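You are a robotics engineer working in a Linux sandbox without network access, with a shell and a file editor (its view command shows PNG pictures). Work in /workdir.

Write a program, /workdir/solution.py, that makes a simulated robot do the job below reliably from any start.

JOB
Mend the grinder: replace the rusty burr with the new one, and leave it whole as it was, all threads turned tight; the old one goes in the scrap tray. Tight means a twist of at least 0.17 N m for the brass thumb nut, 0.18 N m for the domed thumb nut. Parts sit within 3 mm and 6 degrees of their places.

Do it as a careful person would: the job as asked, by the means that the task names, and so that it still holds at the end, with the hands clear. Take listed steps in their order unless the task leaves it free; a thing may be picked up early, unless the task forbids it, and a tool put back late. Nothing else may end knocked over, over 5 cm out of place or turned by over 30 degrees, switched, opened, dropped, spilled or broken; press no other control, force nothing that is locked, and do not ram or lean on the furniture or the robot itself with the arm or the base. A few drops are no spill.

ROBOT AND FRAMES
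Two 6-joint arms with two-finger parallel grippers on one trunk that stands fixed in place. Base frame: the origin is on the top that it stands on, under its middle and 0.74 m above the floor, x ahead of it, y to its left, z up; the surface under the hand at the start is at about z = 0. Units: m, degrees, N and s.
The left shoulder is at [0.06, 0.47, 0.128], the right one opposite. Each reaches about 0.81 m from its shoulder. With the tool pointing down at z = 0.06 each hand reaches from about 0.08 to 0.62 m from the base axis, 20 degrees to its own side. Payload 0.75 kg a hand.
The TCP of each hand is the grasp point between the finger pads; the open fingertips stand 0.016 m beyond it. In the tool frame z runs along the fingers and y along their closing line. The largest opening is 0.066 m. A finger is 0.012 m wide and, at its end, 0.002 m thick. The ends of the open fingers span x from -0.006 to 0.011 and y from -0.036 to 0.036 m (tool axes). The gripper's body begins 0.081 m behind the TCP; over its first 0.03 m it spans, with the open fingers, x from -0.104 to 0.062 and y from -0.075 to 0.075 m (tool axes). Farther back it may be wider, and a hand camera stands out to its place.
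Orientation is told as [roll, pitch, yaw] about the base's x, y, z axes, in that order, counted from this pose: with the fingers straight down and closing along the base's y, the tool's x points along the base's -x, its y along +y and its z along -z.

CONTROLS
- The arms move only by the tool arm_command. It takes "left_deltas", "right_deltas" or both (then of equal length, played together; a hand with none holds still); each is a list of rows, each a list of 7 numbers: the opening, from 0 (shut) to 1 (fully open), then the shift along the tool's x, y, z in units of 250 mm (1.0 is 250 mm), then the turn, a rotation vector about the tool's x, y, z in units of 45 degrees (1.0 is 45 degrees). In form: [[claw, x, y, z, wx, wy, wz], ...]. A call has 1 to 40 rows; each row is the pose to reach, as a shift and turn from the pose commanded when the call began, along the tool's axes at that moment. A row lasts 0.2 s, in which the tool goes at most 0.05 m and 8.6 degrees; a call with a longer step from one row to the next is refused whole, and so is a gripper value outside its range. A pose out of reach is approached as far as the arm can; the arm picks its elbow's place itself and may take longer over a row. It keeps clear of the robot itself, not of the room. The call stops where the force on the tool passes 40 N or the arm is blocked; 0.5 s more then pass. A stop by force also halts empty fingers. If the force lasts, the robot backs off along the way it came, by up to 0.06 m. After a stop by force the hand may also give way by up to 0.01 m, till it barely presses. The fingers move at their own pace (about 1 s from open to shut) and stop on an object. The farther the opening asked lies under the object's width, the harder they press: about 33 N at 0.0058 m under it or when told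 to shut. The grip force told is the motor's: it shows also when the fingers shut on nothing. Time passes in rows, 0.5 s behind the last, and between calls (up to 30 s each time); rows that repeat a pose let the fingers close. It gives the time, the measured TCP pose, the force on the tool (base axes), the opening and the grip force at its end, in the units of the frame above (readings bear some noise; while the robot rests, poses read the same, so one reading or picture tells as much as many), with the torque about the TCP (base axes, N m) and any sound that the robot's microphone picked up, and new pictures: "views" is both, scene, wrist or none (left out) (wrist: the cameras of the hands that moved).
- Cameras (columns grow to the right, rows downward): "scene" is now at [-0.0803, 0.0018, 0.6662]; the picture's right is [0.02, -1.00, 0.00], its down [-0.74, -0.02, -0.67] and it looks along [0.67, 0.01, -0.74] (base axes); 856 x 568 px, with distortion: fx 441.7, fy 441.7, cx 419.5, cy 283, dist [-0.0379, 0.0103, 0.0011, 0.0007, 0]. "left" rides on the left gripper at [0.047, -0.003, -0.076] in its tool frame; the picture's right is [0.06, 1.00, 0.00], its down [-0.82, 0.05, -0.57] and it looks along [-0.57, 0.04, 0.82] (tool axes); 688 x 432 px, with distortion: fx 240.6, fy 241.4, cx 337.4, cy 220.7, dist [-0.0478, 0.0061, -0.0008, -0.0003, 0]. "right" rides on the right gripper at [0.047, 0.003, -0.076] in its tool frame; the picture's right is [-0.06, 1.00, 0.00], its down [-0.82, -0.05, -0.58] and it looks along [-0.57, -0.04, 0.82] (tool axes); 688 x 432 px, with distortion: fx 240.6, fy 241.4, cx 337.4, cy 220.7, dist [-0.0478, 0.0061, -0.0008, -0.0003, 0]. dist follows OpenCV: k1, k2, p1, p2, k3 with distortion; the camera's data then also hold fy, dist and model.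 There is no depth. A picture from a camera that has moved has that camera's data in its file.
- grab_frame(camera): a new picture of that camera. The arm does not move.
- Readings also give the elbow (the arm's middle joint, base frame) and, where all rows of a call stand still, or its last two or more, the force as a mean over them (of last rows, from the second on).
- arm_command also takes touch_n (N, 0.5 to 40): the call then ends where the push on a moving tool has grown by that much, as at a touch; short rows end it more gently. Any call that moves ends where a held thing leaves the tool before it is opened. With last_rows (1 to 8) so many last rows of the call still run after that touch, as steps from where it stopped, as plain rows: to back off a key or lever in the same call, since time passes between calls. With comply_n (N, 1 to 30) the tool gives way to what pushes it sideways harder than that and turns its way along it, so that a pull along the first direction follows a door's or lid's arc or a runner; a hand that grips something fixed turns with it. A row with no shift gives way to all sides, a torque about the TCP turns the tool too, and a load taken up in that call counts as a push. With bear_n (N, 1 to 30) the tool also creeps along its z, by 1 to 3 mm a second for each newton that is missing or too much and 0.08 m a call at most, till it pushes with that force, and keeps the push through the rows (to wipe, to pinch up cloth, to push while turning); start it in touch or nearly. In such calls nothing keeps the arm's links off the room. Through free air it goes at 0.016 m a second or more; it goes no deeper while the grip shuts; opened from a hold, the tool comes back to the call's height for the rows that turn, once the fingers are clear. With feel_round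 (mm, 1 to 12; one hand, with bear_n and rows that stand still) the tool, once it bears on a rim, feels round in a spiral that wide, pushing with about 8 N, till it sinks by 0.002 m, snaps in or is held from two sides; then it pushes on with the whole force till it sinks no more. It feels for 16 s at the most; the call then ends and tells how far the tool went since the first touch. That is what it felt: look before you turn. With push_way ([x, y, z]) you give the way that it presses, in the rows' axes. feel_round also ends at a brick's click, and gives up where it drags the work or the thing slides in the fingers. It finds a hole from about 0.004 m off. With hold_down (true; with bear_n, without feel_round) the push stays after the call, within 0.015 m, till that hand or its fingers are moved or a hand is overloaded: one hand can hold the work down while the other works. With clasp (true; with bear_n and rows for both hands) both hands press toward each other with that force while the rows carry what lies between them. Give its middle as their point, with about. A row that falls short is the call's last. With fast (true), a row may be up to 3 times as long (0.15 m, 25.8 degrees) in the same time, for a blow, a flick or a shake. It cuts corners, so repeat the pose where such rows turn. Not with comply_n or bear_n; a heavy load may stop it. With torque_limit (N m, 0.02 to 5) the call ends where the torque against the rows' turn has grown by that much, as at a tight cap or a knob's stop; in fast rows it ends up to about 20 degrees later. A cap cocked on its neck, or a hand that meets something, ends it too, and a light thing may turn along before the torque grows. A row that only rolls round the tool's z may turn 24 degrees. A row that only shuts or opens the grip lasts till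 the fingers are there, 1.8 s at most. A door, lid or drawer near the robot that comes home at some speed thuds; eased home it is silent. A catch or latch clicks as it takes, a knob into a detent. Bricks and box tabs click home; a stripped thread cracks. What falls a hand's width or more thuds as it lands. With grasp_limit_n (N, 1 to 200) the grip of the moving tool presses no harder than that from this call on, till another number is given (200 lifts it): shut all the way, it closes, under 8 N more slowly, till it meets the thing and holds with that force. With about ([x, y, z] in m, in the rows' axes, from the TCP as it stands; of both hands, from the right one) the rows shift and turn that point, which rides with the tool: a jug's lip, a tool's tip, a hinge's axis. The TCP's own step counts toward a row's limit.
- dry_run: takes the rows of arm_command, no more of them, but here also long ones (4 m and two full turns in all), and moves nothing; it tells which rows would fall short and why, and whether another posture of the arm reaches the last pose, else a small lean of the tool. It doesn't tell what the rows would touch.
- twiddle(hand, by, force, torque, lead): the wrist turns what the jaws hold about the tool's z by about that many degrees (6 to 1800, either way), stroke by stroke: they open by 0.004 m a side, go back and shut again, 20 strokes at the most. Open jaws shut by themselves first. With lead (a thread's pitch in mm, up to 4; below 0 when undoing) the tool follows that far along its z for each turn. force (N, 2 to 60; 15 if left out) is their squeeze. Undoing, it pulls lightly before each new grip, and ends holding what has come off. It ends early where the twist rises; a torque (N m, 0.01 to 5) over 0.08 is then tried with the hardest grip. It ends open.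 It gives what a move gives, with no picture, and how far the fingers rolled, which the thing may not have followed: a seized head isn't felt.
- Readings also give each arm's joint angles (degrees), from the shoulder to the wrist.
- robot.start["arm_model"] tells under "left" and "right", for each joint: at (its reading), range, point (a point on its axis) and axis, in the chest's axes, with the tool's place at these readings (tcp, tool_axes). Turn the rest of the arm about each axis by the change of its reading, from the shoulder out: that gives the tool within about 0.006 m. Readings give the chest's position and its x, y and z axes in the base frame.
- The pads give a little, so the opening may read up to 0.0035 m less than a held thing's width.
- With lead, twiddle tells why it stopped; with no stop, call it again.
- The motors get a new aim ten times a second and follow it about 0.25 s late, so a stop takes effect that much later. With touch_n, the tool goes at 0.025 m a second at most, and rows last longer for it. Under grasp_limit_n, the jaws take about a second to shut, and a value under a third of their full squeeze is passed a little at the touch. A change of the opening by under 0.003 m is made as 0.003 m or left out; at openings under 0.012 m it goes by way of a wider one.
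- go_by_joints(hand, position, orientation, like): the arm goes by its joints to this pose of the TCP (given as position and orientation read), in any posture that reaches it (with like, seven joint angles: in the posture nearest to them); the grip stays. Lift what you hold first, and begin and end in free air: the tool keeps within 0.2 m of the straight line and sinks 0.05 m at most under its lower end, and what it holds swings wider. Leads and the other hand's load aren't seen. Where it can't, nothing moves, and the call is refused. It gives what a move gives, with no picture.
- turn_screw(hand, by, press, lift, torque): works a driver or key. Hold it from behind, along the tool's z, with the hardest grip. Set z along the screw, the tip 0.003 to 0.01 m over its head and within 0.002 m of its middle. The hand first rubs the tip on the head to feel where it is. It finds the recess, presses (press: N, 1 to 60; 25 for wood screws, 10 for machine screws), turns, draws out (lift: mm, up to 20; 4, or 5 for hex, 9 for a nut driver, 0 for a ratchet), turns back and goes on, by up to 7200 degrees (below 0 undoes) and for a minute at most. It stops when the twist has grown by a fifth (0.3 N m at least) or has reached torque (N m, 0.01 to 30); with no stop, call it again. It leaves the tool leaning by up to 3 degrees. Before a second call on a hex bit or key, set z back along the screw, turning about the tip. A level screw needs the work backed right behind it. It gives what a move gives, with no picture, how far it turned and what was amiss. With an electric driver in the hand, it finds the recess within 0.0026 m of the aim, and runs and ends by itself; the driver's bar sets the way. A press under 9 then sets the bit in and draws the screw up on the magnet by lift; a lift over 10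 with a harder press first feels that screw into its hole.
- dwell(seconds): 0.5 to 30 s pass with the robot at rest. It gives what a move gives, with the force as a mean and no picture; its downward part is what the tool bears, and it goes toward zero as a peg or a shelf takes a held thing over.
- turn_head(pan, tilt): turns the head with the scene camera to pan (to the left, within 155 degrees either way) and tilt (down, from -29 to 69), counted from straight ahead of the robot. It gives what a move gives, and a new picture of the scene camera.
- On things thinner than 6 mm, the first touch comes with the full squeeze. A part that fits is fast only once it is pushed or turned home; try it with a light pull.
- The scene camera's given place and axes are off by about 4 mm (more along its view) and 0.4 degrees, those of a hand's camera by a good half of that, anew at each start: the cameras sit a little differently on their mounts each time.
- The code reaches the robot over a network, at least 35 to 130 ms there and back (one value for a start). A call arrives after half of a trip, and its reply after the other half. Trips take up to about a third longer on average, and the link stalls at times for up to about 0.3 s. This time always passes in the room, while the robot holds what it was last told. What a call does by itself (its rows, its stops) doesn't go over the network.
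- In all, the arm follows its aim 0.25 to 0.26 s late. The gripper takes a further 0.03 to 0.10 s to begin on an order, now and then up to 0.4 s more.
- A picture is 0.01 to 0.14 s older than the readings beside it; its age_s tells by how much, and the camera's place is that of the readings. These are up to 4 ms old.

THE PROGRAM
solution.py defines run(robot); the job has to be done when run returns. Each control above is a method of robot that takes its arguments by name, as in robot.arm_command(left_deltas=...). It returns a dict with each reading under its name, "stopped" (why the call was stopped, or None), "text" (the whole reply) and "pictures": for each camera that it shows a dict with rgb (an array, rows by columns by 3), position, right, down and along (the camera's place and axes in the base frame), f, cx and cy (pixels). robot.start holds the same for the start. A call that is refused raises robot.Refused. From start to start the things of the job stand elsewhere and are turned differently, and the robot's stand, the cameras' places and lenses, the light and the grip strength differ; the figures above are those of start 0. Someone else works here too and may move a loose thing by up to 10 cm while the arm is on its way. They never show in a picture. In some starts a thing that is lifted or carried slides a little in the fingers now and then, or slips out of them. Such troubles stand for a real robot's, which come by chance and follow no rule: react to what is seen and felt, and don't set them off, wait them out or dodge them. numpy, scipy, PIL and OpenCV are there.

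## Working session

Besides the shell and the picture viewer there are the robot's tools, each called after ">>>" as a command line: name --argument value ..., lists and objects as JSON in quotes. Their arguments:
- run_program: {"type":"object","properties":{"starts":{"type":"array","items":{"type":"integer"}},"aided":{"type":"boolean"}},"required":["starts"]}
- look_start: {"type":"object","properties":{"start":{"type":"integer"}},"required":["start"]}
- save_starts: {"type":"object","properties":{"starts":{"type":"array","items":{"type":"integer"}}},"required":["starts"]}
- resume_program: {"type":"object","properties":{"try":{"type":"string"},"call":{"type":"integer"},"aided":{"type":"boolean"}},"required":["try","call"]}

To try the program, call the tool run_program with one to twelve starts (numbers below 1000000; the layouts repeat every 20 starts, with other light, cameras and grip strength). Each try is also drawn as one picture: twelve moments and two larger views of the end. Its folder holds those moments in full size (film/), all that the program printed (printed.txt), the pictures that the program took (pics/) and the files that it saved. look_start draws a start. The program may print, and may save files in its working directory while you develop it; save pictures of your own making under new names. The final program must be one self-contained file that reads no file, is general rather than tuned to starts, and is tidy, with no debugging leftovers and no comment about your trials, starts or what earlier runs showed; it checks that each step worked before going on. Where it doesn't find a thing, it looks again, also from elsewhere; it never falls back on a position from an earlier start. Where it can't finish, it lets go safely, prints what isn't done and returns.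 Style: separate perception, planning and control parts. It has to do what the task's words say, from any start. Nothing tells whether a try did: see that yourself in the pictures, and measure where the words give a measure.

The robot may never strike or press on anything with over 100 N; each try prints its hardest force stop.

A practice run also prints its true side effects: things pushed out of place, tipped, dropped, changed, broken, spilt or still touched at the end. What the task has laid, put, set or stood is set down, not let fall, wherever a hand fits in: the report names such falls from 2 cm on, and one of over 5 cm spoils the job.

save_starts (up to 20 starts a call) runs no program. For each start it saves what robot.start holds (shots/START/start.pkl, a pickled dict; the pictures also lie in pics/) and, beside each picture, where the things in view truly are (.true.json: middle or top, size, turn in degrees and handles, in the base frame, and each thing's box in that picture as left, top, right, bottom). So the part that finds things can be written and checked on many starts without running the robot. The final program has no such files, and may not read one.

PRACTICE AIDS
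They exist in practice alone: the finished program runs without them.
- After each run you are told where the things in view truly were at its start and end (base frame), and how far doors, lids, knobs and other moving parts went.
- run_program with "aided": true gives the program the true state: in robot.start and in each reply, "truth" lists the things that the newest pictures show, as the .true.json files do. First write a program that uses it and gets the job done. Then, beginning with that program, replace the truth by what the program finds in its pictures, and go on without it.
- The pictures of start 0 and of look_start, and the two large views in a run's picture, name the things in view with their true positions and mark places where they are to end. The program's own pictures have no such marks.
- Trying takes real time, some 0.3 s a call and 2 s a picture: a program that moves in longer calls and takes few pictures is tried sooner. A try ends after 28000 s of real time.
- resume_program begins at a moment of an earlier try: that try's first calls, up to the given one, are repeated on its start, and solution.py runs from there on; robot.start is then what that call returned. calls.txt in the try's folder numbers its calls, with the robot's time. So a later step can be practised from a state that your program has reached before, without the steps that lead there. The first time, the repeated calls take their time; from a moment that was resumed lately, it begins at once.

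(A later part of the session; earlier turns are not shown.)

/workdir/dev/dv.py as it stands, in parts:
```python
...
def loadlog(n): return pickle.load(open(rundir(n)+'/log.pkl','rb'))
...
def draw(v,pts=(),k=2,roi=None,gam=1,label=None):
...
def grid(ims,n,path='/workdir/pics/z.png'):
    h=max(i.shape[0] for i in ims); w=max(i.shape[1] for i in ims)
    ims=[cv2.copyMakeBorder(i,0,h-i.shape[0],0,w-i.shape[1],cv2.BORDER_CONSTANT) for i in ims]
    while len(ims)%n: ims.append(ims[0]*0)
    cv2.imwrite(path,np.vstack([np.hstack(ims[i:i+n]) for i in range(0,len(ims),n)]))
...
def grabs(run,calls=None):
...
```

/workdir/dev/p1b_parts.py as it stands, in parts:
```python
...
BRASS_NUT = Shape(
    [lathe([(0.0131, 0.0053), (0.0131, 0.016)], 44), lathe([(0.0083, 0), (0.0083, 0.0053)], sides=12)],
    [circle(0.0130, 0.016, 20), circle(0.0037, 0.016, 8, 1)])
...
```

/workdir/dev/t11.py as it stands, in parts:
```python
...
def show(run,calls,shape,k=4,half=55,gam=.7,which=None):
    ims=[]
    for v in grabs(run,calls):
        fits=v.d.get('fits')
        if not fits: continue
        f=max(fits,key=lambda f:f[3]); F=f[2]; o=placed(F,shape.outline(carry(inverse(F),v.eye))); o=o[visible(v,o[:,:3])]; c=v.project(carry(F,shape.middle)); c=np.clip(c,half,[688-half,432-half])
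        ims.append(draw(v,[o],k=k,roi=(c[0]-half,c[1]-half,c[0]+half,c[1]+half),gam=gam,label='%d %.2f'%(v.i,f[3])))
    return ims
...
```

```bash
cd /workdir/dev; sed -n 290,560p p5_job.py; cat devlog.py e_full.py; cat dv.py; cat ../tr.sh; cat mk.sh
```

```text
            self.sight_load(arm, view)
            tool = self.tool_for(shifted(frame, height * UP))
            miss = difference(tool, arm.pose)
            if fixed and np.hypot(*miss[:2]) < 0.001 and abs(miss[2]) < 0.004:
                return
            arm.settle(tool, height=0.003)
            self.check(arm)

    def tool_for(self, frame):
        return frame @ inverse(self.held)

    def mount(self, arm):
        """Puts the load on its seat, and tightens it if it is a nut."""
        thing, kind = self.load, self.load.kind
        frame = self.plan_put(arm, "seat")
        self.travel(arm, self.tool_for(shifted(frame, kind.clear * UP)))
        self.line_up(arm, frame, kind.clear - 0.003, wide=True)
        if kind.clear - kind.gate > 0.02:
            self.move(arm, self.tool_for(shifted(frame, (kind.gate + 0.018) * UP)), 0.008)
            self.line_up(arm, frame, kind.gate + 0.012)
        self.sink(arm, frame)
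        thing.seated = True
        if kind.thread:
            self.screw(arm, thing)
        else:
            self.release(arm, 0.035)
            thing.frame = self.world.seat(thing) @ (CRANK_SAG if kind is CRANK_KIND else np.eye(4))
        self.inspect(arm, thing)

    def sink(self, arm, frame):
        """Lowers the load along its shaft or stud; where it catches, eases it up and lines it up anew."""
        kind = self.load.kind
        for attempt in range(8):
            self.lower(arm, frame, kind.gate)
            view = arm.picture()
            self.fix(arm, view)
            self.sight_load(arm, view)
            height = (arm.pose @ self.held)[2, 3] - frame[2, 3]
            if height < ((kind.thread + kind.gate) / 2 if kind.thread else 0.0035):
                return
            if attempt % 2 == 0 or not self.wiggle(arm):
                arm.relax()
                self.lift(arm, frame[2, 3] + height + 0.007)
                self.line_up(arm, frame, height + 0.005)
        raise Trouble(f"the {self.load.name} does not go onto its seat")

    def inspect(self, arm, thing):
        """Checks that a part sits on its seat."""
        seen = self.sight(arm, thing)
        miss = difference(thing.frame, self.world.seat(thing))
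        if not seen or np.linalg.norm(miss[:3]) > 0.003:
            raise Trouble(f"the {thing.name} does not sit right")

    # ---- threads ----

    def centre(self, arm, thing, yaw, drop=0.0):
        """Looks at a nut between the open fingers and centres them on it; gives its height over its seat."""
        thing.frame = shifted(thing.frame, -drop * UP)
        if not self.sight(arm, thing) and not self.sight(arm, thing, wide=True):
            self.last_seen[thing], thing.frame, thing.seated = thing.frame[:3, 3], None, False
            raise Lost(f"the {thing.name} has come off its thread")
        arm.settle(upright(*thing.frame[:3, 3]) @ grasp_for(thing.kind, yaw), side=0.001)
        return thing.frame[2, 3] - self.world.seat(thing)[2, 3]

    @staticmethod
    def strokes(arm, kind, sweep, count, **options):
        """Grips, turns clockwise by sweep, lets go and turns back, count times."""
        wide = kind.opening
        return arm.roll([(0, 0), (0, sweep), (0, sweep), (wide, sweep), (wide, 0), (wide, 0)] * count, **options)

    def roll_to(self, arm, kind, turning, share):
        """Turns the open fingers to a share of the clockwise stroke."""
        angle = share * turning.sweep - turning.used(arm.yaw)
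        if abs(angle) > 3:
            self.check(arm, arm.roll([(kind.opening, angle)] * 2))

    @staticmethod
    def most_strokes(sweep):
        return 40 // (4 + 2 * int(np.ceil(sweep / 23.5)))

    def unscrew(self, arm, thing):
        """Turns a nut off its thread; ends with the nut in the grip."""
        kind, turning = thing.kind, self.planner.turning(arm, thing)
        sweep, last = turning.sweep, turning.first - turning.sweep
        per_stroke, start = sweep / 360 * PITCH, thing.frame[2, 3]
        self.roll_to(arm, kind, turning, 1)
        turned, count = 0.0, 0
        while turned < 2 * kind.thread:
            self.centre(arm, thing, last, -count * per_stroke)
            risen = max(turned, thing.frame[2, 3] - start - 0.0005)
            count = min(self.most_strokes(sweep), int((kind.thread - 0.0001 - risen) / per_stroke))
            if count > 0:
                self.check(arm, self.strokes(arm, kind, -sweep, count))
            else:
                count = 1 if sweep > 120 else 2
                if count > 1:
                    self.check(arm, self.strokes(arm, kind, -sweep, 1))
                self.held = inverse(arm.pose) @ shifted(thing.frame, count * per_stroke * UP)
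                self.check(arm, arm.roll([(0, 0), (0, -sweep), (0, -sweep)]))
                if self.comes_off(arm):
                    return
                self.check(arm, arm.roll([(kind.opening, 0), (kind.opening, sweep), (kind.opening, sweep)]))
            turned += count * per_stroke
        raise Trouble(f"the {thing.name} does not come off its thread")

    def comes_off(self, arm):
        """Pulls lightly at what the hand grips."""
        start = arm.pose
        for step in range(1, 6):
            arm.go(shifted(start, 0.0018 * step * UP), touching=True)
            rise = arm.pose[2, 3] - start[2, 3]
            if arm.read("wrist_force")[2] < -8 and rise < 0.0018 * step - 0.0008:
                break
            if rise > 0.004:
                return True
        arm.relax()
        return False

    def screw(self, arm, thing):
        """Starts the held nut on its thread, runs it down and tightens it."""
        kind, turning = thing.kind, self.planner.turning(arm, thing)
        sweep, wide = turning.sweep, kind.opening
        self.check(arm, arm.roll([(0, sweep), (0, sweep)]))
        arm.relax()
        thing.frame, self.load = upright(*(arm.pose @ self.held)[:3, 3]), None
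        self.check(arm, arm.roll([(wide, 0), (wide, -sweep), (wide, -sweep)]))
        self.run_down(arm, thing, turning)
        for _ in range(3):
            if thing is self.world.dome and not self.crank_within(arm, turning, 1.5):
                self.straighten_crank()
                self.approach(arm, thing, grasp_for(kind, turning.first - yaw_of(thing.frame)))
            self.tighten(arm, thing, turning)
            if thing is not self.world.dome or self.crank_within(arm, turning, 3.5):
                return self.move(arm, shifted(arm.pose, 0.022 * UP))
            self.roll_to(arm, kind, turning, 1)
            self.check(arm, self.strokes(arm, kind, -sweep, 1))
            self.roll_to(arm, kind, turning, 0)
        raise Trouble("the crank does not stay straight")

    def run_down(self, arm, thing, turning):
        """Spins a nut down till it is about a turn from its seat."""
        per_stroke = turning.sweep / 360 * PITCH
        turned, count = per_stroke, 0
        while turned < 2 * thing.kind.thread:
            left = self.centre(arm, thing, turning.first, count * per_stroke)
            count = min(self.most_strokes(turning.sweep), int((left - 0.0012) / per_stroke))
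            if count < 1:
                return
            self.check(arm, self.strokes(arm, thing.kind, turning.sweep, count))
            turned += count * per_stroke
        raise Trouble(f"the {thing.name} does not run down its thread")

    def tighten(self, arm, thing, turning):
        free = []
        for _ in range(8):
            for _ in range(1 if turning.sweep > 120 else 3):
                if self.snug(arm, thing.kind, turning, free):
                    return
            self.centre(arm, thing, turning.first)
        raise Trouble(f"the {thing.name} does not get tight")

    def crank_within(self, arm, turning, limit):
        """Whether the crank, which has play on its square, is seen within so many degrees of its place."""
        crank, seat = self.world.crank, self.world.seat(self.world.crank)
        for share in (0, 0.5, 1):
            self.roll_to(arm, DOMED_KIND, turning, share)
            view = arm.picture()
            self.fix(arm, view)
            match = see_part(view, CRANK, seat, [0.0007, 0.0007, 0.0005], [1.5, 0.5, 5], self.world.solids(crank), 16)
            if match.share > 0.35 and match.count > 18:
                crank.frame = match.frame
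                self.roll_to(arm, DOMED_KIND, turning, 0)
                return abs(wrap(yaw_of(match.frame) - yaw_of(seat))) < limit
        return False

    def straighten_crank(self):
        """Shuts the fingers on the crank's knob where it ought to be."""
        self.move(self.busy, shifted(self.busy.pose, 0.025 * UP))
        plan = self.planner.plan_knob(self.busy)
        if plan is None:
            raise Trouble("the crank's knob cannot be reached")
        arm, tool = plan
        self.travel(arm, shifted(tool, KNOB_KIND.clear * UP))
        arm.set_opening(FULL_OPENING)
        self.fix(arm, arm.picture(), 8)
        self.move(arm, tool)
        self.fix(arm, arm.picture())
        arm.settle(tool, height=0.003)
        arm.set_opening(0.0)
        arm.set_opening(KNOB_KIND.opening)
        self.world.crank.frame = self.world.seat(self.world.crank)
        self.move(arm, shifted(tool, KNOB_KIND.clear * UP))

    def snug(self, arm, kind, turning, free):
        """One slow stroke that feels for the seat, and there tightens the nut; tells whether it is tight."""
        sweep, tight = turning.sweep, False
        if arm.roll([(0, 0), (0, sweep), (0, sweep)], pace=8, torque_limit=0.1):
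            friction, twists = np.clip(np.median(free or [0.06]), 0.03, 0.15), [0, 0]
            while not tight and turning.used(arm.yaw) < sweep + 2:
                if len(twists) > 8 and max(twists[-3:]) < friction + 0.07:
                    break
                arm.roll([(0, 2.0)] * 3)
                twists.append(arm.read("ft_torque")[2])
                tight = np.mean(twists[-2:]) > friction + self.TIGHT
        else:
            free.append(arm.read("ft_torque")[2])
        arm.set_opening(kind.opening)
        if not tight:
            self.roll_to(arm, kind, turning, 0)
        return tight

    # ---- whole steps ----

    def bring(self, thing, goal):
        """Brings a part to its goal, whatever befalls it on the way."""
        for _ in range(8):
            try:
                if thing.frame is None:
                    self.find(thing)
                    if goal == "aside":
                        return
                stage, plan = goal, self.planner.plan_take(thing, goal, self.busy)
                if plan is None:
                    stage, plan = "between", self.planner.plan_take(thing, "between", self.busy)
                if plan is None:
                    raise Trouble(f"the {thing.name} cannot be reached")
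                self.take(plan[0], thing, plan[1])
                if stage == "seat":
                    self.mount(plan[0])
                else:
                    self.set_down(plan[0], stage)
                if stage == goal:
                    return
            except Lost as loss:
                print(loss)
        raise Trouble(f"the {thing.name} was lost too often")


# ======================================================================================
# The job
# ======================================================================================

def mend(worker):
    world = worker.world
    steps = [(thing, "aside") for thing in (world.dome, world.crank, *world.nuts, world.hopper)]
    steps += [(world.old_burr, "tray")]
    steps += [(thing, "seat") for thing in (world.new_burr, world.hopper, *world.nuts[::-1], world.crank, world.dome)]
    worker.survey()
    if world.new_burr.frame is None:
        worker.find(world.new_burr)
    for thing, goal in steps:
        worker.bring(thing, goal)
    worker.rest()


import pickle, os, sys, time, traceback
LOG=[]; NC=[0]; TR=[None]; STATE={}; OUT=open('trace.txt','w',buffering=1)
def mm(v): return np.round(np.asarray(v)*1e3,1).tolist()
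def say(*a): print(NC[0],*a,file=OUT)
_call=Rig.call
def _lcall(self,name,**k):
    r=_call(self,name,**k); NC[0]+=1
    if r.get('truth'): TR[0]=r['truth']
    LOG.append((name,k,{a:b for a,b in r.items() if a not in('pictures','truth','text')},NC[0]))
    snd=[l for l in r['text'].split('\n') if not l.startswith(('left_','right_','chest','head pan','t:','left joints','right joints'))]
    if snd and name=='arm_command': say('   >>',' | '.join(snd)[:200])
    return r
def _lgrab(self,camera):
    r=self.robot.grab_frame(camera=camera); NC[0]+=1; TR[0]=r.get('truth'); a=[a for a in self.arms if a.side==camera][0]
    LOG.append(('grab',camera,dict(truth=TR[0],tool=a.pose,mount=a.mount,width=a.width,cam={k:v for k,v in r['pictures'][camera].items() if k!='rgb'}),NC[0])); return r['pictures'][camera]
Rig.call=_lcall; Rig.grab=_lgrab
NAMES={'domed nut':'domed thumb nut','front brass nut':'brass thumb nut','rear brass nut':'brass thumb nut','hopper':'iron hopper','new burr':'burr'}
def tru(thing,F):
    c=[t for t in TR[0] or [] if t['name']==NAMES.get(thing.name,thing.name)]
    if not c: return ''
    p=carry(F,thing.kind.shape.middle) if F is not None else np.zeros(3); t=min(c,key=lambda t:np.linalg.norm(t['centre']-p))
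    return 'TRUE d=%s tilt %s yaw %s'%(np.round((p-t['centre'])*1e3).astype(int).tolist(),t['tilt'],t['yaw'])+(' at %s'%t['centre'] if np.linalg.norm(p-t['centre'])>.02 else '')
def st(a): return 'p %s F %s Tz %s w %.1f/%.0f'%(mm(a.pose[:3,3]),a.read('wrist_force'),a.read('ft_torque')[2],a.width*1e3,a.read('grip_force'))
def hook(cls,name,pre=None,post=None):
    f=getattr(cls,name) if cls else globals()[name]
    def g(*a,**k):
        if pre: pre(*a,**k)
        r=f(*a,**k)
        if post: post(r,*a,**k)
        return r
    if cls: setattr(cls,name,g)
    else: globals()[name]=g
LAST={}
def _keep(r,view,shape,expected,*a,**k):
    LAST.setdefault('m',[]).append(r)
    if LOG and LOG[-1][0]=='grab': LOG[-1][2].setdefault('fits',[]).append((view.frame,expected,r.frame,r.share,r.count))
hook(None,'see_part',post=_keep); hook(None,'see_load',post=_keep)
hook(Worker,'crank_within',post=lambda r,w,a,*x:say('    crank_within',r,'%.1f'%(yaw_of(w.world.crank.frame)-yaw_of(w.world.body)),_shares(),tru(w.world.crank,w.world.crank.frame)))
hook(None,'see_tool',post=lambda r,v,tool,*a,**k:say('    fix',mm(difference(r.frame,tool)[:3]),difference(r.frame,tool)[3:].round(1).tolist(),'%.2f'%r.share,r.count))
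def _shares():
    M=LAST.pop('m',[]); m=max(M,key=lambda m:m.share,default=None)
    return '' if m is None else '%.2f/%d#%d'%(m.share,m.count,[x is m for x in M].index(True))
hook(Worker,'sight',post=lambda r,w,a,t,*x,**k:say('    sight',t.name,r,_shares(),mm((inverse(w.world.seat(t))@t.frame)[:3,3] if t.seated else t.frame[:3,3]),turn_of(t.frame).round(0).tolist() if t.kind.yaws else '',tru(t,t.frame)))
hook(Worker,'sight_load',post=lambda r,w,a,*x,**k:say('    load',_shares(),'H',mm(w.held[:3,3]),'rel',mm((inverse(w.world.seat(w.load))@a.pose@w.held)[:3,3]),turn_of(a.pose@w.held).round(1).tolist(),tru(w.load,a.pose@w.held)))
hook(Worker,'move',post=lambda r,w,a,T,*x,**k:say('      move miss',mm(difference(a.pose,T)[:3]),st(a)))
hook(Worker,'travel',post=lambda r,w,a,T,*x,**k:say('   travel',a.side,'miss',mm(difference(a.pose,T)[:3]),'q',a.joints.round().tolist(),st(a)))
hook(Arm,'roll',post=lambda r,a,keys,*x,**k:say('      roll',len(keys),max(keys,key=lambda k:abs(k[1]))[1],st(a),'yaw %.0f'%yaw_of(a.pose[:3,:3]@TOOL_DOWN)))
hook(Worker,'comes_off',post=lambda r,w,a:say('    pull',r,st(a)))
hook(Worker,'lower',post=lambda r,w,a,*x,**k:say('   lowered %.1f'%(r*1e3),st(a)))
hook(Worker,'wiggle',post=lambda r,w,a,*x,**k:say('   wiggle',r,st(a)))
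hook(None,'part_guesses',post=lambda r,v,w,t,*a,**k:say('   guesses',t.name,[('%.2f'%m,np.round(f[:3,3]*1e3).tolist(),round(tilt_of(f))) for m,f in r[:4]],tru(t,r[0][1]) if r else ''))
hook(Worker,'take',pre=lambda w,a,t,g:say('  TAKE',t.name,a.side,'lean %.0f'%tilt_of(g[:3,:3]@TOOL_DOWN),'t',w.rig.reading['t']))
def snap(w,*key):
    rob=w.rig.robot; rd=w.rig.reading; w.rig.robot=None; w.rig.reading={k:v for k,v in rd.items() if k not in('pictures','truth')}
    names={id(v):k for k,v in globals().items() if isinstance(v,(Shape,Kind))}
    import io; b=io.BytesIO()
    class P(pickle.Pickler):
        def persistent_id(s,o):
            if id(o) in names: return names[id(o)]
            if isinstance(o,type) and globals().get(o.__name__) is o and o.__name__ in('Worker','Rig','Arm','Chain','World','Thing','Planner','Turning'): return o.__name__
    try: P(b).dump(w); STATE[NC[0]]=(key,b.getvalue())
    except Exception as e: say('snapfail',e)
    w.rig.robot=rob; w.rig.reading=rd
def unsnap(robot,path,call):
    import io; key,b=pickle.load(open(path+'/state.pkl','rb'))[call]
    class U(pickle.Unpickler):
        def persistent_load(s,k): return globals()[k]
    w=U(io.BytesIO(b)).load(); w.rig.robot=robot; w.rig.reading.update(robot.start); NC[0]=call; return w,key
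def _find(w,t):
    snap(w,t.name,'find'); say('FIND',t.name,mm(w.last_seen.get(t,np.zeros(3))),'t',w.rig.reading['t'])
hook(Worker,'find',pre=_find)
def _bring(w,t,goal): snap(w,t.name,goal); say('BRING',t.name,goal,'t',w.rig.reading['t'])
hook(Worker,'bring',pre=_bring)
def guarded(f):
    try: f(); print('DONE')
    except Exception as e: say(traceback.format_exc()); print('FAILED at call',NC[0],repr(e)[:150])
    finally: pickle.dump(LOG,open('log.pkl','wb')); pickle.dump(STATE,open('state.pkl','wb')); print('cpu %.0f'%time.process_time())
def run(robot):
    guarded(lambda:mend(Worker(robot)))
import sys,pickle,glob,os
_src=''.join(open('/workdir/dev/'+f).read() for f in open('/workdir/dev/mk.sh').read().split('cat ')[1].split(' devlog')[0].split())
exec(_src)
np.set_printoptions(suppress=True,linewidth=200,precision=4)
def rundir(n): return glob.glob('/workdir/runs/%03d_*'%n if isinstance(n,int) else '/workdir/runs/%03d_start%d'%tuple(n))[0]
def loadlog(n): return pickle.load(open(rundir(n)+'/log.pkl','rb'))
def views(n):
    out=[]
    for i,(a,b,d) in enumerate(loadlog(n)):
        if a=='grab':
            v=View(d['picture']); v.i=i+1; v.cam=b; v.d=d; v.given=v.frame
            if 'frame' in d: v.frame=d['frame']
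            out.append(v)
    return out
def draw(v,pts=(),k=2,roi=None,gam=1,label=None):
    im=v.rgb[...,::-1]
    if gam!=1: im=(255*(im/255.)**gam).astype(np.uint8)
    im=cv2.resize(im,None,fx=k,fy=k,interpolation=cv2.INTER_CUBIC)
    for P,col in zip(pts,[(0,255,0),(255,0,255),(255,255,0),(0,0,255)]*9):
        for u,w in (v.project(np.asarray(P)[:,:3]) if np.shape(P)[-1]>=3 else P):
            if 0<=u<2000 and 0<=w<2000: cv2.circle(im,(int(round((u+.5)*k-.5)),int(round((w+.5)*k-.5))),1,col,-1)
    if roi: im=im[int(roi[1]*k):int(roi[3]*k),int(roi[0]*k):int(roi[2]*k)].copy()
    cv2.putText(im,str(label if label is not None else getattr(v,'i','')),(3,15),0,.5,(0,255,255),1)
    return im
def grid(ims,n,path='/workdir/pics/z.png'):
    h=max(i.shape[0] for i in ims); w=max(i.shape[1] for i in ims)
    ims=[cv2.copyMakeBorder(i,0,h-i.shape[0],0,w-i.shape[1],cv2.BORDER_CONSTANT) for i in ims]
    while len(ims)%n: ims.append(ims[0]*0)
    cv2.imwrite(path,np.vstack([np.hstack(ims[i:i+n]) for i in range(0,len(ims),n)]))
def mm(v): return np.round(np.asarray(v)*1e3,1).tolist()
def plot(ys,x=None,w=950,h=230,title='',dots=False):
    im=np.full((h,w,3),255,np.uint8); lo=min(np.nanmin(y) for y in ys); hi=max(np.nanmax(y) for y in ys)+1e-9
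    for y,col in zip(ys,[(200,0,0),(0,0,220),(0,150,0),(0,140,200),(150,0,150),(0,0,0)]):
        xx=np.arange(len(y)) if x is None else np.asarray(x); P=np.c_[45+(xx-xx.min())/(np.ptp(xx)+1e-9)*(w-55),h-10-(np.asarray(y)-lo)/(hi-lo)*(h-20)].astype(np.int32)
        if not dots: cv2.polylines(im,[P],False,col,1,cv2.LINE_AA)
        for p in P: cv2.circle(im,tuple(int(a) for a in p),2,col,-1)
    cv2.putText(im,'%.2f'%hi,(0,14),0,.4,0); cv2.putText(im,'%.2f'%lo,(0,h-6),0,.4,0); cv2.putText(im,title+(' x %.2f..%.2f'%(xx.min(),xx.max()) if x is not None else ''),(60,14),0,.45,0); cv2.rectangle(im,(0,0),(w-1,h-1),(180,180,180))
    return im
def state(run,call):
    import io; key,b=pickle.load(open(rundir(run)+'/state.pkl','rb'))[call]
    class U(pickle.Unpickler):
        def persistent_load(s,k): return globals()[k]
    return U(io.BytesIO(b)).load()
def grabs(run,calls=None):
    out=[]; files=sorted([f for f in glob.glob(rundir(run)+'/pics/*.png') if 'scene' not in f and '/000_' not in f],key=lambda f:int(os.path.basename(f).split('_')[0])); L=[l for l in loadlog(run) if l[0]=='grab']
    if len(files)!=len(L): print('pics',len(files),'grabs',len(L))
    for (a,b,d,n),f in zip(L,files[-len(L):]):
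        if calls is None or n in calls:
            pic=dict(d['cam']); pic['rgb']=cv2.imread(f)[...,::-1]; v=View(pic); v.i=n; v.cam=b; v.d=d; v.given=v.frame
            v.frame=d['mount']; cov=np.zeros(v.covered.shape,np.uint8)
            for hull in Fingers(d['width']).hulls: cv2.fillConvexPoly(cov,cv2.convexHull(v.project(hull).astype(np.int32)),1)
            v.covered=cv2.dilate(cov,np.ones((7,7),np.uint8))>0
            v.frame=d['fits'][-1][0] if 'fits' in d else d['tool']@d['mount']; out.append(v)
    return out
# usage: tr.sh run start from to [exclude-regex]
awk -v a=$3 -v b=$4 '$1>=a && $1<=b' /workdir/runs/$1_start$2/trace.txt | grep -Ev "${5:-zzzz}" | sed -E 's/ +/ /g; s/, /,/g; s/(front|rear) brass nut/\1/; s/move miss/mv/' | cut -c1-${W:-150}
cd /workdir/dev; cat p0_head.py p1_shapes.py p1b_parts.py p2_fit.py p2b_world.py p3a_chain.py p3b_plan.py p4_arm.py p5_job.py devlog.py "$@" > ../solution.py
```

```bash
cd /workdir; W=170 sh tr.sh 016 9 176 200; echo; W=170 sh tr.sh 016 14 155 215 | head -70; cat dev/t11.py dev/t12.py dev/t14.py | head -80
```

```text
176 mv [0.0,-0.2,-0.5] p [239.9,220.5,31.8] F [-1.0,1.3,0.2] Tz 0.0 w 24.5/32
177 mv [-0.4,-0.8,0.3] p [239.5,219.9,30.0] F [0.8,-1.0,7.4] Tz 0.0 w 24.5/33
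178 mv [-0.3,-0.9,2.6] p [239.5,219.9,29.9] F [-0.6,0.9,14.1] Tz 0.05 w 24.5/33
178 lowered 0.5 p [239.5,219.9,29.9] F [-0.6,0.9,14.1] Tz 0.05 w 24.5/33
181 mv [-2.0,1.6,-2.7] p [238.1,220.6,62.4] F [-0.6,-0.5,-2.9] Tz 0.0 w 34.4/0
182 sight front True 0.78/56#0 [239.6,219.2,13.5] TRUE d=[-3,0,2] tilt 0 yaw -72.0
182 BRING rear aside t 345.9
182 TAKE rear right lean 0 t 345.9
183 travel left miss [0.2,0.7,-1.2] q [1.0,-28.0,105.0,-2.0,102.0,-0.0] p [260.0,470.6,288.8] F [0.8,-0.8,-3.4] Tz 0.01 w 34.4/0
185 travel right miss [-0.7,-2.2,-7.9] q [57.0,46.0,35.0,0.0,101.0,-117.0] p [349.0,0.2,135.1] F [-4.5,-8.5,-2.6] Tz -0.08 w 34.9/0
186 fix [-2.8,-1.8,0.9] [-1.1,-0.7,0.3] 0.76 136
186 sight rear False 0.21/13#0 [0.0,0.0,0.0] TRUE d=[-2,-1,0] tilt 0 yaw -90.0
187 fix [0.3,0.4,0.7] [0.2,-0.1,-0.0] 0.71 131
187 sight rear False 0.22/14#0 [0.0,0.0,0.0] TRUE d=[-2,-1,0] tilt 0 yaw -90.0
187 FIND rear [349.7,2.4,101.0] t 363.1
188 travel right miss [3.5,-1.9,-1.8] q [-3.0,-28.0,105.0,2.0,104.0,-4.0] p [263.7,-471.9,288.2] F [2.6,0.5,2.4] Tz 0.0 w 34.9/0
189 guesses rear [('0.51',[539.0,-69.0,-0.0],0),('0.49',[551.0,50.0,-1.0],0),('0.47',[536.0,-101.0,0.0],0),('0.44',[325.0,388.0,13.0],0)] TRUE d=[187,-72,-101] tilt 0 yaw
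190 travel left miss [-0.2,1.7,-4.1] q [47.0,12.0,86.0,11.0,67.0,-48.0] p [352.4,112.3,177.0] F [-4.6,3.8,-2.5] Tz 0.03 w 34.4/0
191 guesses rear [('0.76',[359.0,-532.0,-1.0],0),('0.74',[472.0,-540.0,-1.0],0),('0.66',[412.0,-536.0,-1.0],0),('0.65',[314.0,-367.0,-1.0],0)] TRUE d=[7,-535,-102] tilt 0
192 travel left miss [-2.4,0.3,-2.7] q [0.0,-29.0,106.0,-2.0,102.0,-0.0] p [257.4,470.2,287.3] F [4.3,-0.2,2.4] Tz -0.02 w 34.4/0
193 travel right miss [-5.7,-1.7,-2.7] q [-14.0,-4.0,124.0,1.0,63.0,-15.0] p [346.9,-534.3,83.9] F [1.1,0.8,2.3] Tz 0.01 w 34.9/0
194 sight rear False 0.00/0#0 [359.3,-531.9,-0.5] TRUE d=[7,-535,-102] tilt 0 yaw -90.0 at [0.352,0.003,0.109]
195 travel right miss [1.0,1.3,-3.0] q [-1.0,-29.0,106.0,1.0,104.0,-2.0] p [261.2,-468.8,287.0] F [0.6,-0.4,-2.9] Tz -0.04 w 34.9/0
196 travel left miss [1.4,0.7,-7.8] q [48.0,39.0,45.0,-4.0,96.0,-13.0] p [422.1,86.6,154.5] F [-5.6,8.3,-3.1] Tz 0.01 w 34.4/0
197 guesses rear [('0.51',[552.0,-71.0,-1.0],0),('0.46',[555.0,-146.0,0.0],0),('0.46',[212.0,-507.0,-1.0],0),('0.45',[549.0,-104.0,0.0],0)] TRUE d=[200,-74,-102] tilt 0 y
198 travel left miss [2.0,-0.8,0.6] q [44.0,-12.0,116.0,-3.0,74.0,13.0] p [271.1,275.7,162.9] F [2.6,-3.5,0.7] Tz 0.0 w 34.4/0
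199 guesses rear [('0.52',[551.0,38.0,0.0],0),('0.51',[554.0,102.0,2.0],0),('0.50',[541.0,5.0,-0.0],0),('0.49',[553.0,55.0,2.0],0)] TRUE d=[199,35,-101] tilt 0 yaw -90.0 
200 travel left miss [-5.2,0.3,-1.8] q [1.0,-29.0,106.0,-3.0,103.0,1.0] p [254.6,470.2,288.2] F [0.5,0.0,-3.7] Tz 0.01 w 34.4/0

155 mv [-0.5,0.2,-0.1] p [297.9,360.2,36.9] F [0.7,-0.9,1.7] Tz -0.04 w 23.3/33
156 mv [0.5,0.1,-0.1] p [298.9,360.2,34.4] F [0.7,-0.7,2.1] Tz 0.01 w 23.3/33
157 mv [0.6,-0.0,1.5] p [299.0,360.0,33.4] F [-3.8,1.3,16.9] Tz 0.06 w 23.3/33
157 lowered 3.9 p [299.0,360.0,33.4] F [-3.8,1.3,16.9] Tz 0.06 w 23.3/33
160 mv [-1.9,1.7,-2.6] p [298.6,362.1,65.8] F [0.4,-0.4,-2.5] Tz -0.03 w 34.4/0
161 sight front True 0.83/60#0 [300.9,360.0,16.6] TRUE d=[11,-2,5] tilt 0 yaw 42.0
161 BRING rear aside t 338.2
161 TAKE rear right lean 0 t 338.2
162 travel left miss [0.6,-0.1,-0.2] q [-1.0,-31.0,109.0,3.0,101.0,3.0] p [260.3,469.9,289.8] F [0.1,-0.5,-3.4] Tz 0.01 w 34.4/0
164 travel right miss [3.5,-1.3,-3.0] q [57.0,45.0,36.0,1.0,100.0,-117.0] p [359.1,-7.2,140.0] F [-2.2,-4.4,-0.5] Tz -0.03 w 35.2/0
165 fix [-0.8,-1.4,1.3] [-0.7,-1.0,0.2] 0.65 128
165 sight rear False 0.14/10#0 [0.0,0.0,0.0] TRUE d=[4,-9,0] tilt 0 yaw -90.0
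166 fix [-0.1,0.0,-0.0] [-0.0,-0.1,-0.0] 0.66 128
166 sight rear False 0.15/11#0 [0.0,0.0,0.0] TRUE d=[4,-9,0] tilt 0 yaw -90.0
166 FIND rear [355.6,-5.9,101.0] t 354.1
167 travel right miss [-0.6,-2.4,-1.0] q [-2.0,-29.0,105.0,3.0,104.0,-3.0] p [259.4,-472.5,289.0] F [3.1,-0.1,2.7] Tz 0.02 w 35.2/0
168 guesses rear [('0.84',[292.0,349.0,12.0],0),('0.83',[229.0,318.0,12.0],0),('0.73',[347.0,350.0,13.0],0),('0.49',[491.0,-291.0,11.0],0)] TRUE d=[2,-13,0] tilt 0 yaw 42
169 travel left miss [0.4,-0.1,2.9] q [27.0,-16.0,133.0,2.0,61.0,0.0] p [290.9,352.5,100.9] F [0.4,-0.4,2.4] Tz 0.02 w 34.4/0
170 sight rear True 0.40/17#0 [294.4,350.1,12.4] TRUE d=[4,-12,0] tilt 0 yaw 42.0
170 BRING hopper aside t 367.5
170 TAKE hopper left lean 0 t 367.5
172 travel left miss [2.8,0.5,-5.4] q [60.0,24.0,61.0,2.0,95.0,-27.0] p [301.6,51.8,203.6] F [-3.7,5.2,-2.5] Tz 0.0 w 31.4/0
173 fix [0.1,-3.4,2.4] [-0.6,-0.0,0.0] 0.85 213
173 sight hopper True 0.71/134#0 [-0.1,-0.0,0.4] [-0.0,0.0,-0.0] TRUE d=[4,-9,0] tilt 0 yaw -90.0
176 mv [-0.9,0.3,1.1] p [297.8,51.6,174.5] F [5.3,-8.3,1.7] Tz -0.03 w 31.4/0
177 fix [-0.3,1.0,-0.0] [0.1,0.0,0.0] 0.82 179
177 sight hopper True 0.74/128#0 [-0.1,0.0,0.5] [-0.0,0.0,-0.0] TRUE d=[4,-9,1] tilt 0 yaw -90.0
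178 mv [-0.9,-0.1,3.8] p [297.8,51.2,155.3] F [0.4,-0.9,1.6] Tz -0.03 w 31.4/0
179 fix [-0.1,0.2,-0.2] [0.0,-0.0,0.0] 0.80 145
179 sight hopper True 0.70/102#0 [-0.1,0.2,0.6] [0.0,0.0,-0.0] TRUE d=[4,-9,1] tilt 0 yaw -90.0
184 >> stopped in row 4 (left hand): the held thing left the tool; the commanded pose is now the measured one
184 FIND hopper [295.2,53.9,120.0] t 384.8
185 >> stopped in row 8 (left hand): the held thing left the tool; the commanded pose is now the measured one
185 Traceback (most recent call last):
from dv import *
def show(run,calls,shape,k=4,half=55,gam=.7,which=None):
    ims=[]
    for v in grabs(run,calls):
        fits=v.d.get('fits')
        if not fits: continue
        f=max(fits,key=lambda f:f[3]); F=f[2]; o=placed(F,shape.outline(carry(inverse(F),v.eye))); o=o[visible(v,o[:,:3])]; c=v.project(carry(F,shape.middle)); c=np.clip(c,half,[688-half,432-half])
        ims.append(draw(v,[o],k=k,roi=(c[0]-half,c[1]-half,c[0]+half,c[1]+half),gam=gam,label='%d %.2f'%(v.i,f[3])))
    return ims
if __name__=='__main__':
    grid(show((15,16),range(333,398),BURR,k=3)[:8]+show((15,16),[454],BURR,k=3)+show((15,6),range(262,275),BURR,k=3)[:3],4)
from t9 import *
import re
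def calls(run,pat):
    return [int(l.split()[0]) for l in open(rundir(run)+'/trace.txt') if re.search(pat,l)]
def brings(run): return [(int(l.split()[0]),' '.join(l.split()[2:-3]),l.split()[-3]) for l in open(rundir(run)+'/trace.txt') if ' BRING ' in l]
if __name__=='__main__':
  for s in (1,2,6,16,17):
    run=(15,s); c0=[c for c,n,g in brings(run) if n=='rusty burr'][0]; W=state(run,c0).world; data=[]
    for v in grabs(run,[c for c in calls(run,'sight rusty burr') if c>c0][:3]):
        data.append((v,collect(v,[(BODY,W.body),(BURR,W.seat(W.old_burr))])))
    bundle(data,.3)
from t12 import *
ims=[]
def crop(v,p,half=28,k=6,gam=.7):
    c=np.clip(v.project(p),half,[688-half,432-half]); return draw(v,[],k=k,roi=(int(c[0])-half,int(c[1])-half,int(c[0])+half,int(c[1])+half),gam=gam)
if __name__=='__main__':
  for run,cs in (((15,16),[350]),((15,1),[340,366]),((15,17),[300,322])):
    for v in grabs(run,cs):
        F=max(v.d['fits'],key=lambda f:f[3])[2]; ims.append(crop(v,carry(F,[0,0,.035])))
  W=state((15,1),10).world if 0 else None
  for run in ((15,1),(15,17),(15,2)):
    c0=[c for c,n,g in brings(run) if n=='rusty burr'][0]; W=state(run,c0).world
    v=grabs(run,[c for c in calls(run,' load ') if c>c0][:1])[0]; ims.append(crop(v,carry(W.body,[0,0,.125]),42,4))
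  grid(ims,4)
```

```bash
cd /workdir/dev; cat > t16.py <<'E'
from t11 import *
ims=show((16,9),[186,187],BRASS_NUT,k=4,half=45)+show((16,14),[165],BRASS_NUT,k=4,half=45)+show((16,12),[247],BRASS_NUT,k=4,half=45)
vs=grabs((16,9),[186])+grabs((16,14),[165])
ims2=[draw(v,[],k=1,gam=.7) for v in vs]
a=np.hstack(ims); b=np.hstack(ims2); b=cv2.copyMakeBorder(b,0,0,0,a.shape[1]-b.shape[1],cv2.BORDER_CONSTANT)
cv2.imwrite('/workdir/pics/z.png',np.vstack([a,b]))
E
python3 t16.py
```

```text
(no output)
```

View /workdir/pics/z.png

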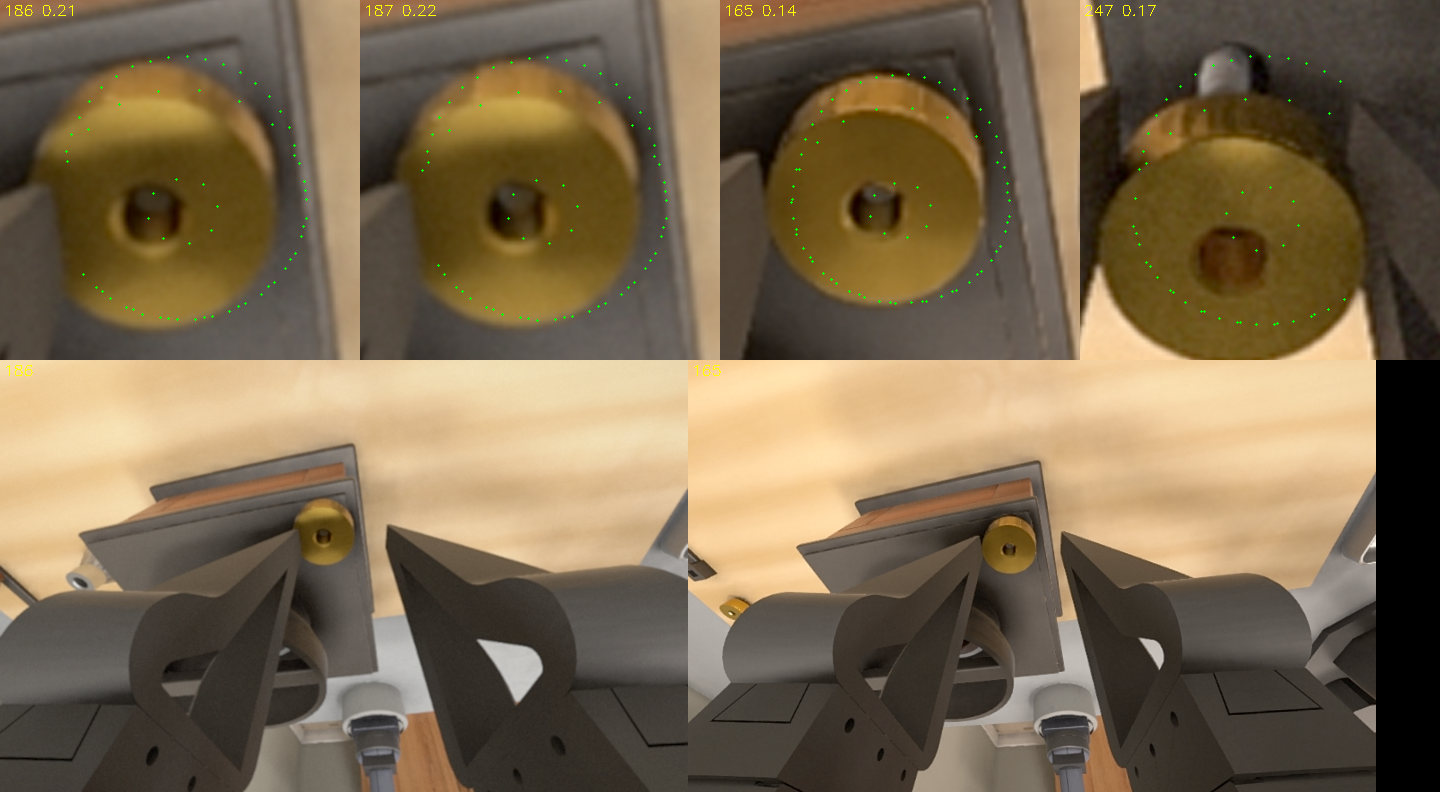

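```bash
cd /workdir; W=150 sh tr.sh 016 12 222 262 | head -60; echo; W=150 sh tr.sh 016 3 618 640 | head -50
```

```text
223 roll 18 -75.0 p [357.7,7.4,130.5] F [1.5,-3.3,-0.4] Tz 0.0 w 34.6/0 yaw -82
224 fix [-0.3,-0.3,-0.1] [0.0,-0.0,-0.0] 0.65 67
224 sight rear True 0.81/52#0 [-0.2,-0.3,5.3] TRUE d=[3,3,1] tilt 0 yaw 23.0
227 roll 18 -75.0 p [354.8,5.2,130.3] F [-1.0,1.5,-0.7] Tz 0.03 w 34.6/0 yaw -82
228 fix [0.3,0.1,0.1] [0.0,-0.1,-0.0] 0.59 59
228 sight rear True 0.78/56#0 [-0.2,-0.3,5.9] TRUE d=[3,3,1] tilt 0 yaw -112.0
232 roll 18 -75.0 p [353.6,5.3,128.4] F [4.8,-7.1,1.9] Tz -0.01 w 34.6/0 yaw -82
233 fix [-0.1,-0.1,-0.1] [0.1,-0.0,-0.0] 0.69 68
233 sight rear True 0.79/55#0 [-0.2,-0.3,6.3] TRUE d=[3,3,0] tilt 0 yaw 111.0
238 roll 12 -75.0 p [355.9,5.2,131.3] F [5.9,-10.7,1.3] Tz 0.01 w 34.2/0 yaw -82
239 fix [-0.1,-0.1,-0.2] [0.1,-0.0,-0.0] 0.67 69
239 sight rear True 0.83/60#0 [-0.2,-0.1,6.9] TRUE d=[3,3,1] tilt 0 yaw -99.0
241 roll 6 -75.0 p [351.2,6.6,124.4] F [-4.8,7.8,-1.7] Tz 0.05 w 34.2/0 yaw -83
242 roll 3 -75.0 p [352.0,5.5,124.5] F [3.0,-4.8,8.7] Tz 0.0 w 24.3/33 yaw -8
245 pull True p [353.5,6.7,132.1] F [-3.2,7.0,-3.2] Tz 0.01 w 24.3/33
246 mv [1.6,0.9,2.4] p [355.0,7.6,142.5] F [-5.0,7.1,-3.2] Tz 0.0 w 24.3/33
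247 load 0.17/9#2 H [-1.4,3.5,16.1] rel [2.1,5.0,25.4] [-0.0,-0.5,75.1] TRUE d=[1,6,1] tilt 1 yaw 54.0
247 Traceback (most recent call last):

619 travel left miss [1.1,-3.3,1.5] q [32.0,-23.0,143.0,2.0,57.0,2.0] p [241.6,357.5,84.8] F [2.4,-2.4,1.2] Tz -0.05 w 36.7/0
620 sight domed nut True 0.76/61#0 [239.4,360.9,19.5] TRUE d=[5,-1,7] tilt 0 yaw -163.0
622 mv [0.2,-0.6,0.1] p [239.6,360.2,62.6] F [0.2,-0.3,2.8] Tz 0.04 w 36.7/0
623 sight domed nut True 0.82/66#0 [239.6,360.5,18.3] TRUE d=[6,-1,6] tilt 0 yaw -163.0
624 mv [-0.5,0.7,-0.5] p [239.0,361.2,38.9] F [-0.2,-0.3,1.9] Tz 0.02 w 36.7/0
625 sight domed nut True 0.84/67#0 [239.6,360.9,17.6] TRUE d=[6,-1,6] tilt 0 yaw -163.0
628 mv [-1.1,-0.2,-2.1] p [238.5,361.9,56.2] F [-0.2,0.5,-3.9] Tz 0.03 w 25.3/33
629 load 0.94/44#0 H [-0.5,-0.1,18.9] rel [-63.6,253.5,-125.7] [1.3,-0.0,119.8] TRUE d=[6,0,6] tilt 0 yaw -164.0
631 travel left miss [0.5,-0.9,4.4] q [58.0,13.0,76.0,1.0,88.0,93.0] p [301.8,106.8,208.3] F [0.1,-0.5,2.4] Tz 0.0 w 25.3/33
632 fix [-1.0,0.3,0.4] [-0.1,-0.0,0.1] 0.93 135
632 load 0.87/41#0 H [-0.5,0.0,18.7] rel [-0.4,-0.5,27.0] [-0.2,-0.1,-175.9] TRUE d=[5,-1,1] tilt 1 yaw -100.0
634 fix [-0.1,-0.1,-0.1] [-0.0,-0.0,-0.0] 0.93 136
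634 load 0.85/40#0 H [-0.5,-0.1,18.5] rel [-0.1,-0.2,17.0] [-0.8,-1.0,-175.8] TRUE d=[6,-1,1] tilt 1 yaw -100.0
635 mv [0.1,-0.9,-3.4] p [301.7,106.8,192.6] F [-0.2,-0.5,0.1] Tz 0.04 w 25.3/33
636 mv [0.2,-0.7,-1.2] p [301.8,107.0,192.3] F [2.9,-3.6,0.9] Tz 0.01 w 25.3/33
637 >> stops so far: 1,the hardest at 40 N | stopped in row 1 (left hand): the force on the tool passed its limit at 40 N (the readings are from after
637 Traceback (most recent call last):
```

```bash
cd /workdir/dev; cat > t17.py <<'E'
from t12 import *
L=loadlog((16,3))
for a,k,d,n in L:
    if 631<=n<=637 and a=='arm_command':
        rows=k.get('left_deltas'); print(n,[np.round(np.r_[r[0],np.array(r[1:4])*250,np.array(r[4:])*45],1).tolist() for r in rows][-3:], d['left_position'],d['left_wrist_force'],d['left_joint angles'],d['t'],d['stopped'])
E
python3 t17.py; grep -n "^637" ../runs/016_start3/trace.txt | cut -c1-400; sed -n 636,638p ../runs/016_start3/calls.txt | cut -c1-600
cat > t18.py <<'E'
from t11 import *
vs=grabs((16,3),[632,634])
grid([draw(v,[],k=2,gam=.6,roi=(170,60,510,330)) for v in vs],2)
E
python3 t18.py
```

```text
631 [[0.0, -1.9, 1.9, 9.1, -0.1, 0.2, -0.4], [0.0, -2.0, 2.1, 17.2, -0.1, 0.4, -0.7]] [0.289, 0.1, 0.2081] [0.1, -0.5, 2.4] [57.8, 13.4, 0.0, 76.3, 1.0, 88.1, 92.8] 1057.6 None
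633 [[0.0, -1.0, 0.2, 10.0, -0.4, 0.7, 0.2]] [0.2896, 0.1008, 0.198] [-0.1, -0.5, 2.0] [57.3, 13.4, 0.0, 78.2, 1.8, 86.2, 92.3] 1058.9 None
635 [[0.0, -0.4, 0.1, 5.9, -0.9, 0.1, 0.2]] [0.2899, 0.1, 0.1921] [-0.2, -0.5, 0.1] [57.2, 14.0, 0.0, 78.4, 2.1, 86.1, 92.2] 1059.9 None
636 [[0.0, 1.2, 1.5, -8.7, 1.6, -0.2, 0.4]] [0.29, 0.1002, 0.1918] [2.9, -3.6, 0.9] [57.2, 14.1, 0.0, 78.5, 2.0, 86.1, 91.9] 1060.7 None
637 [[0.0, -0.9, 0.1, 2.5, 0.0, -0.0, -0.2]] [0.2894, 0.1014, 0.1898] [0.3, 0.8, -0.4] [57.2, 14.0, 0.0, 78.9, 2.0, 85.9, 91.7] 1061.8 stopped in row 1 (left hand): the force on the tool passed its limit at 40 N (the readings are from after the stop); the commanded pose is now the measured one
589:637    >> stops so far: 1, the hardest at 40 N | stopped in row 1 (left hand): the force on the tool passed its limit at 40 N (the readings are from after the stop); the commanded pose is now the measured one
590:637 Traceback (most recent call last):
636 1060.7 s arm_command
637 1061.8 s arm_command
```

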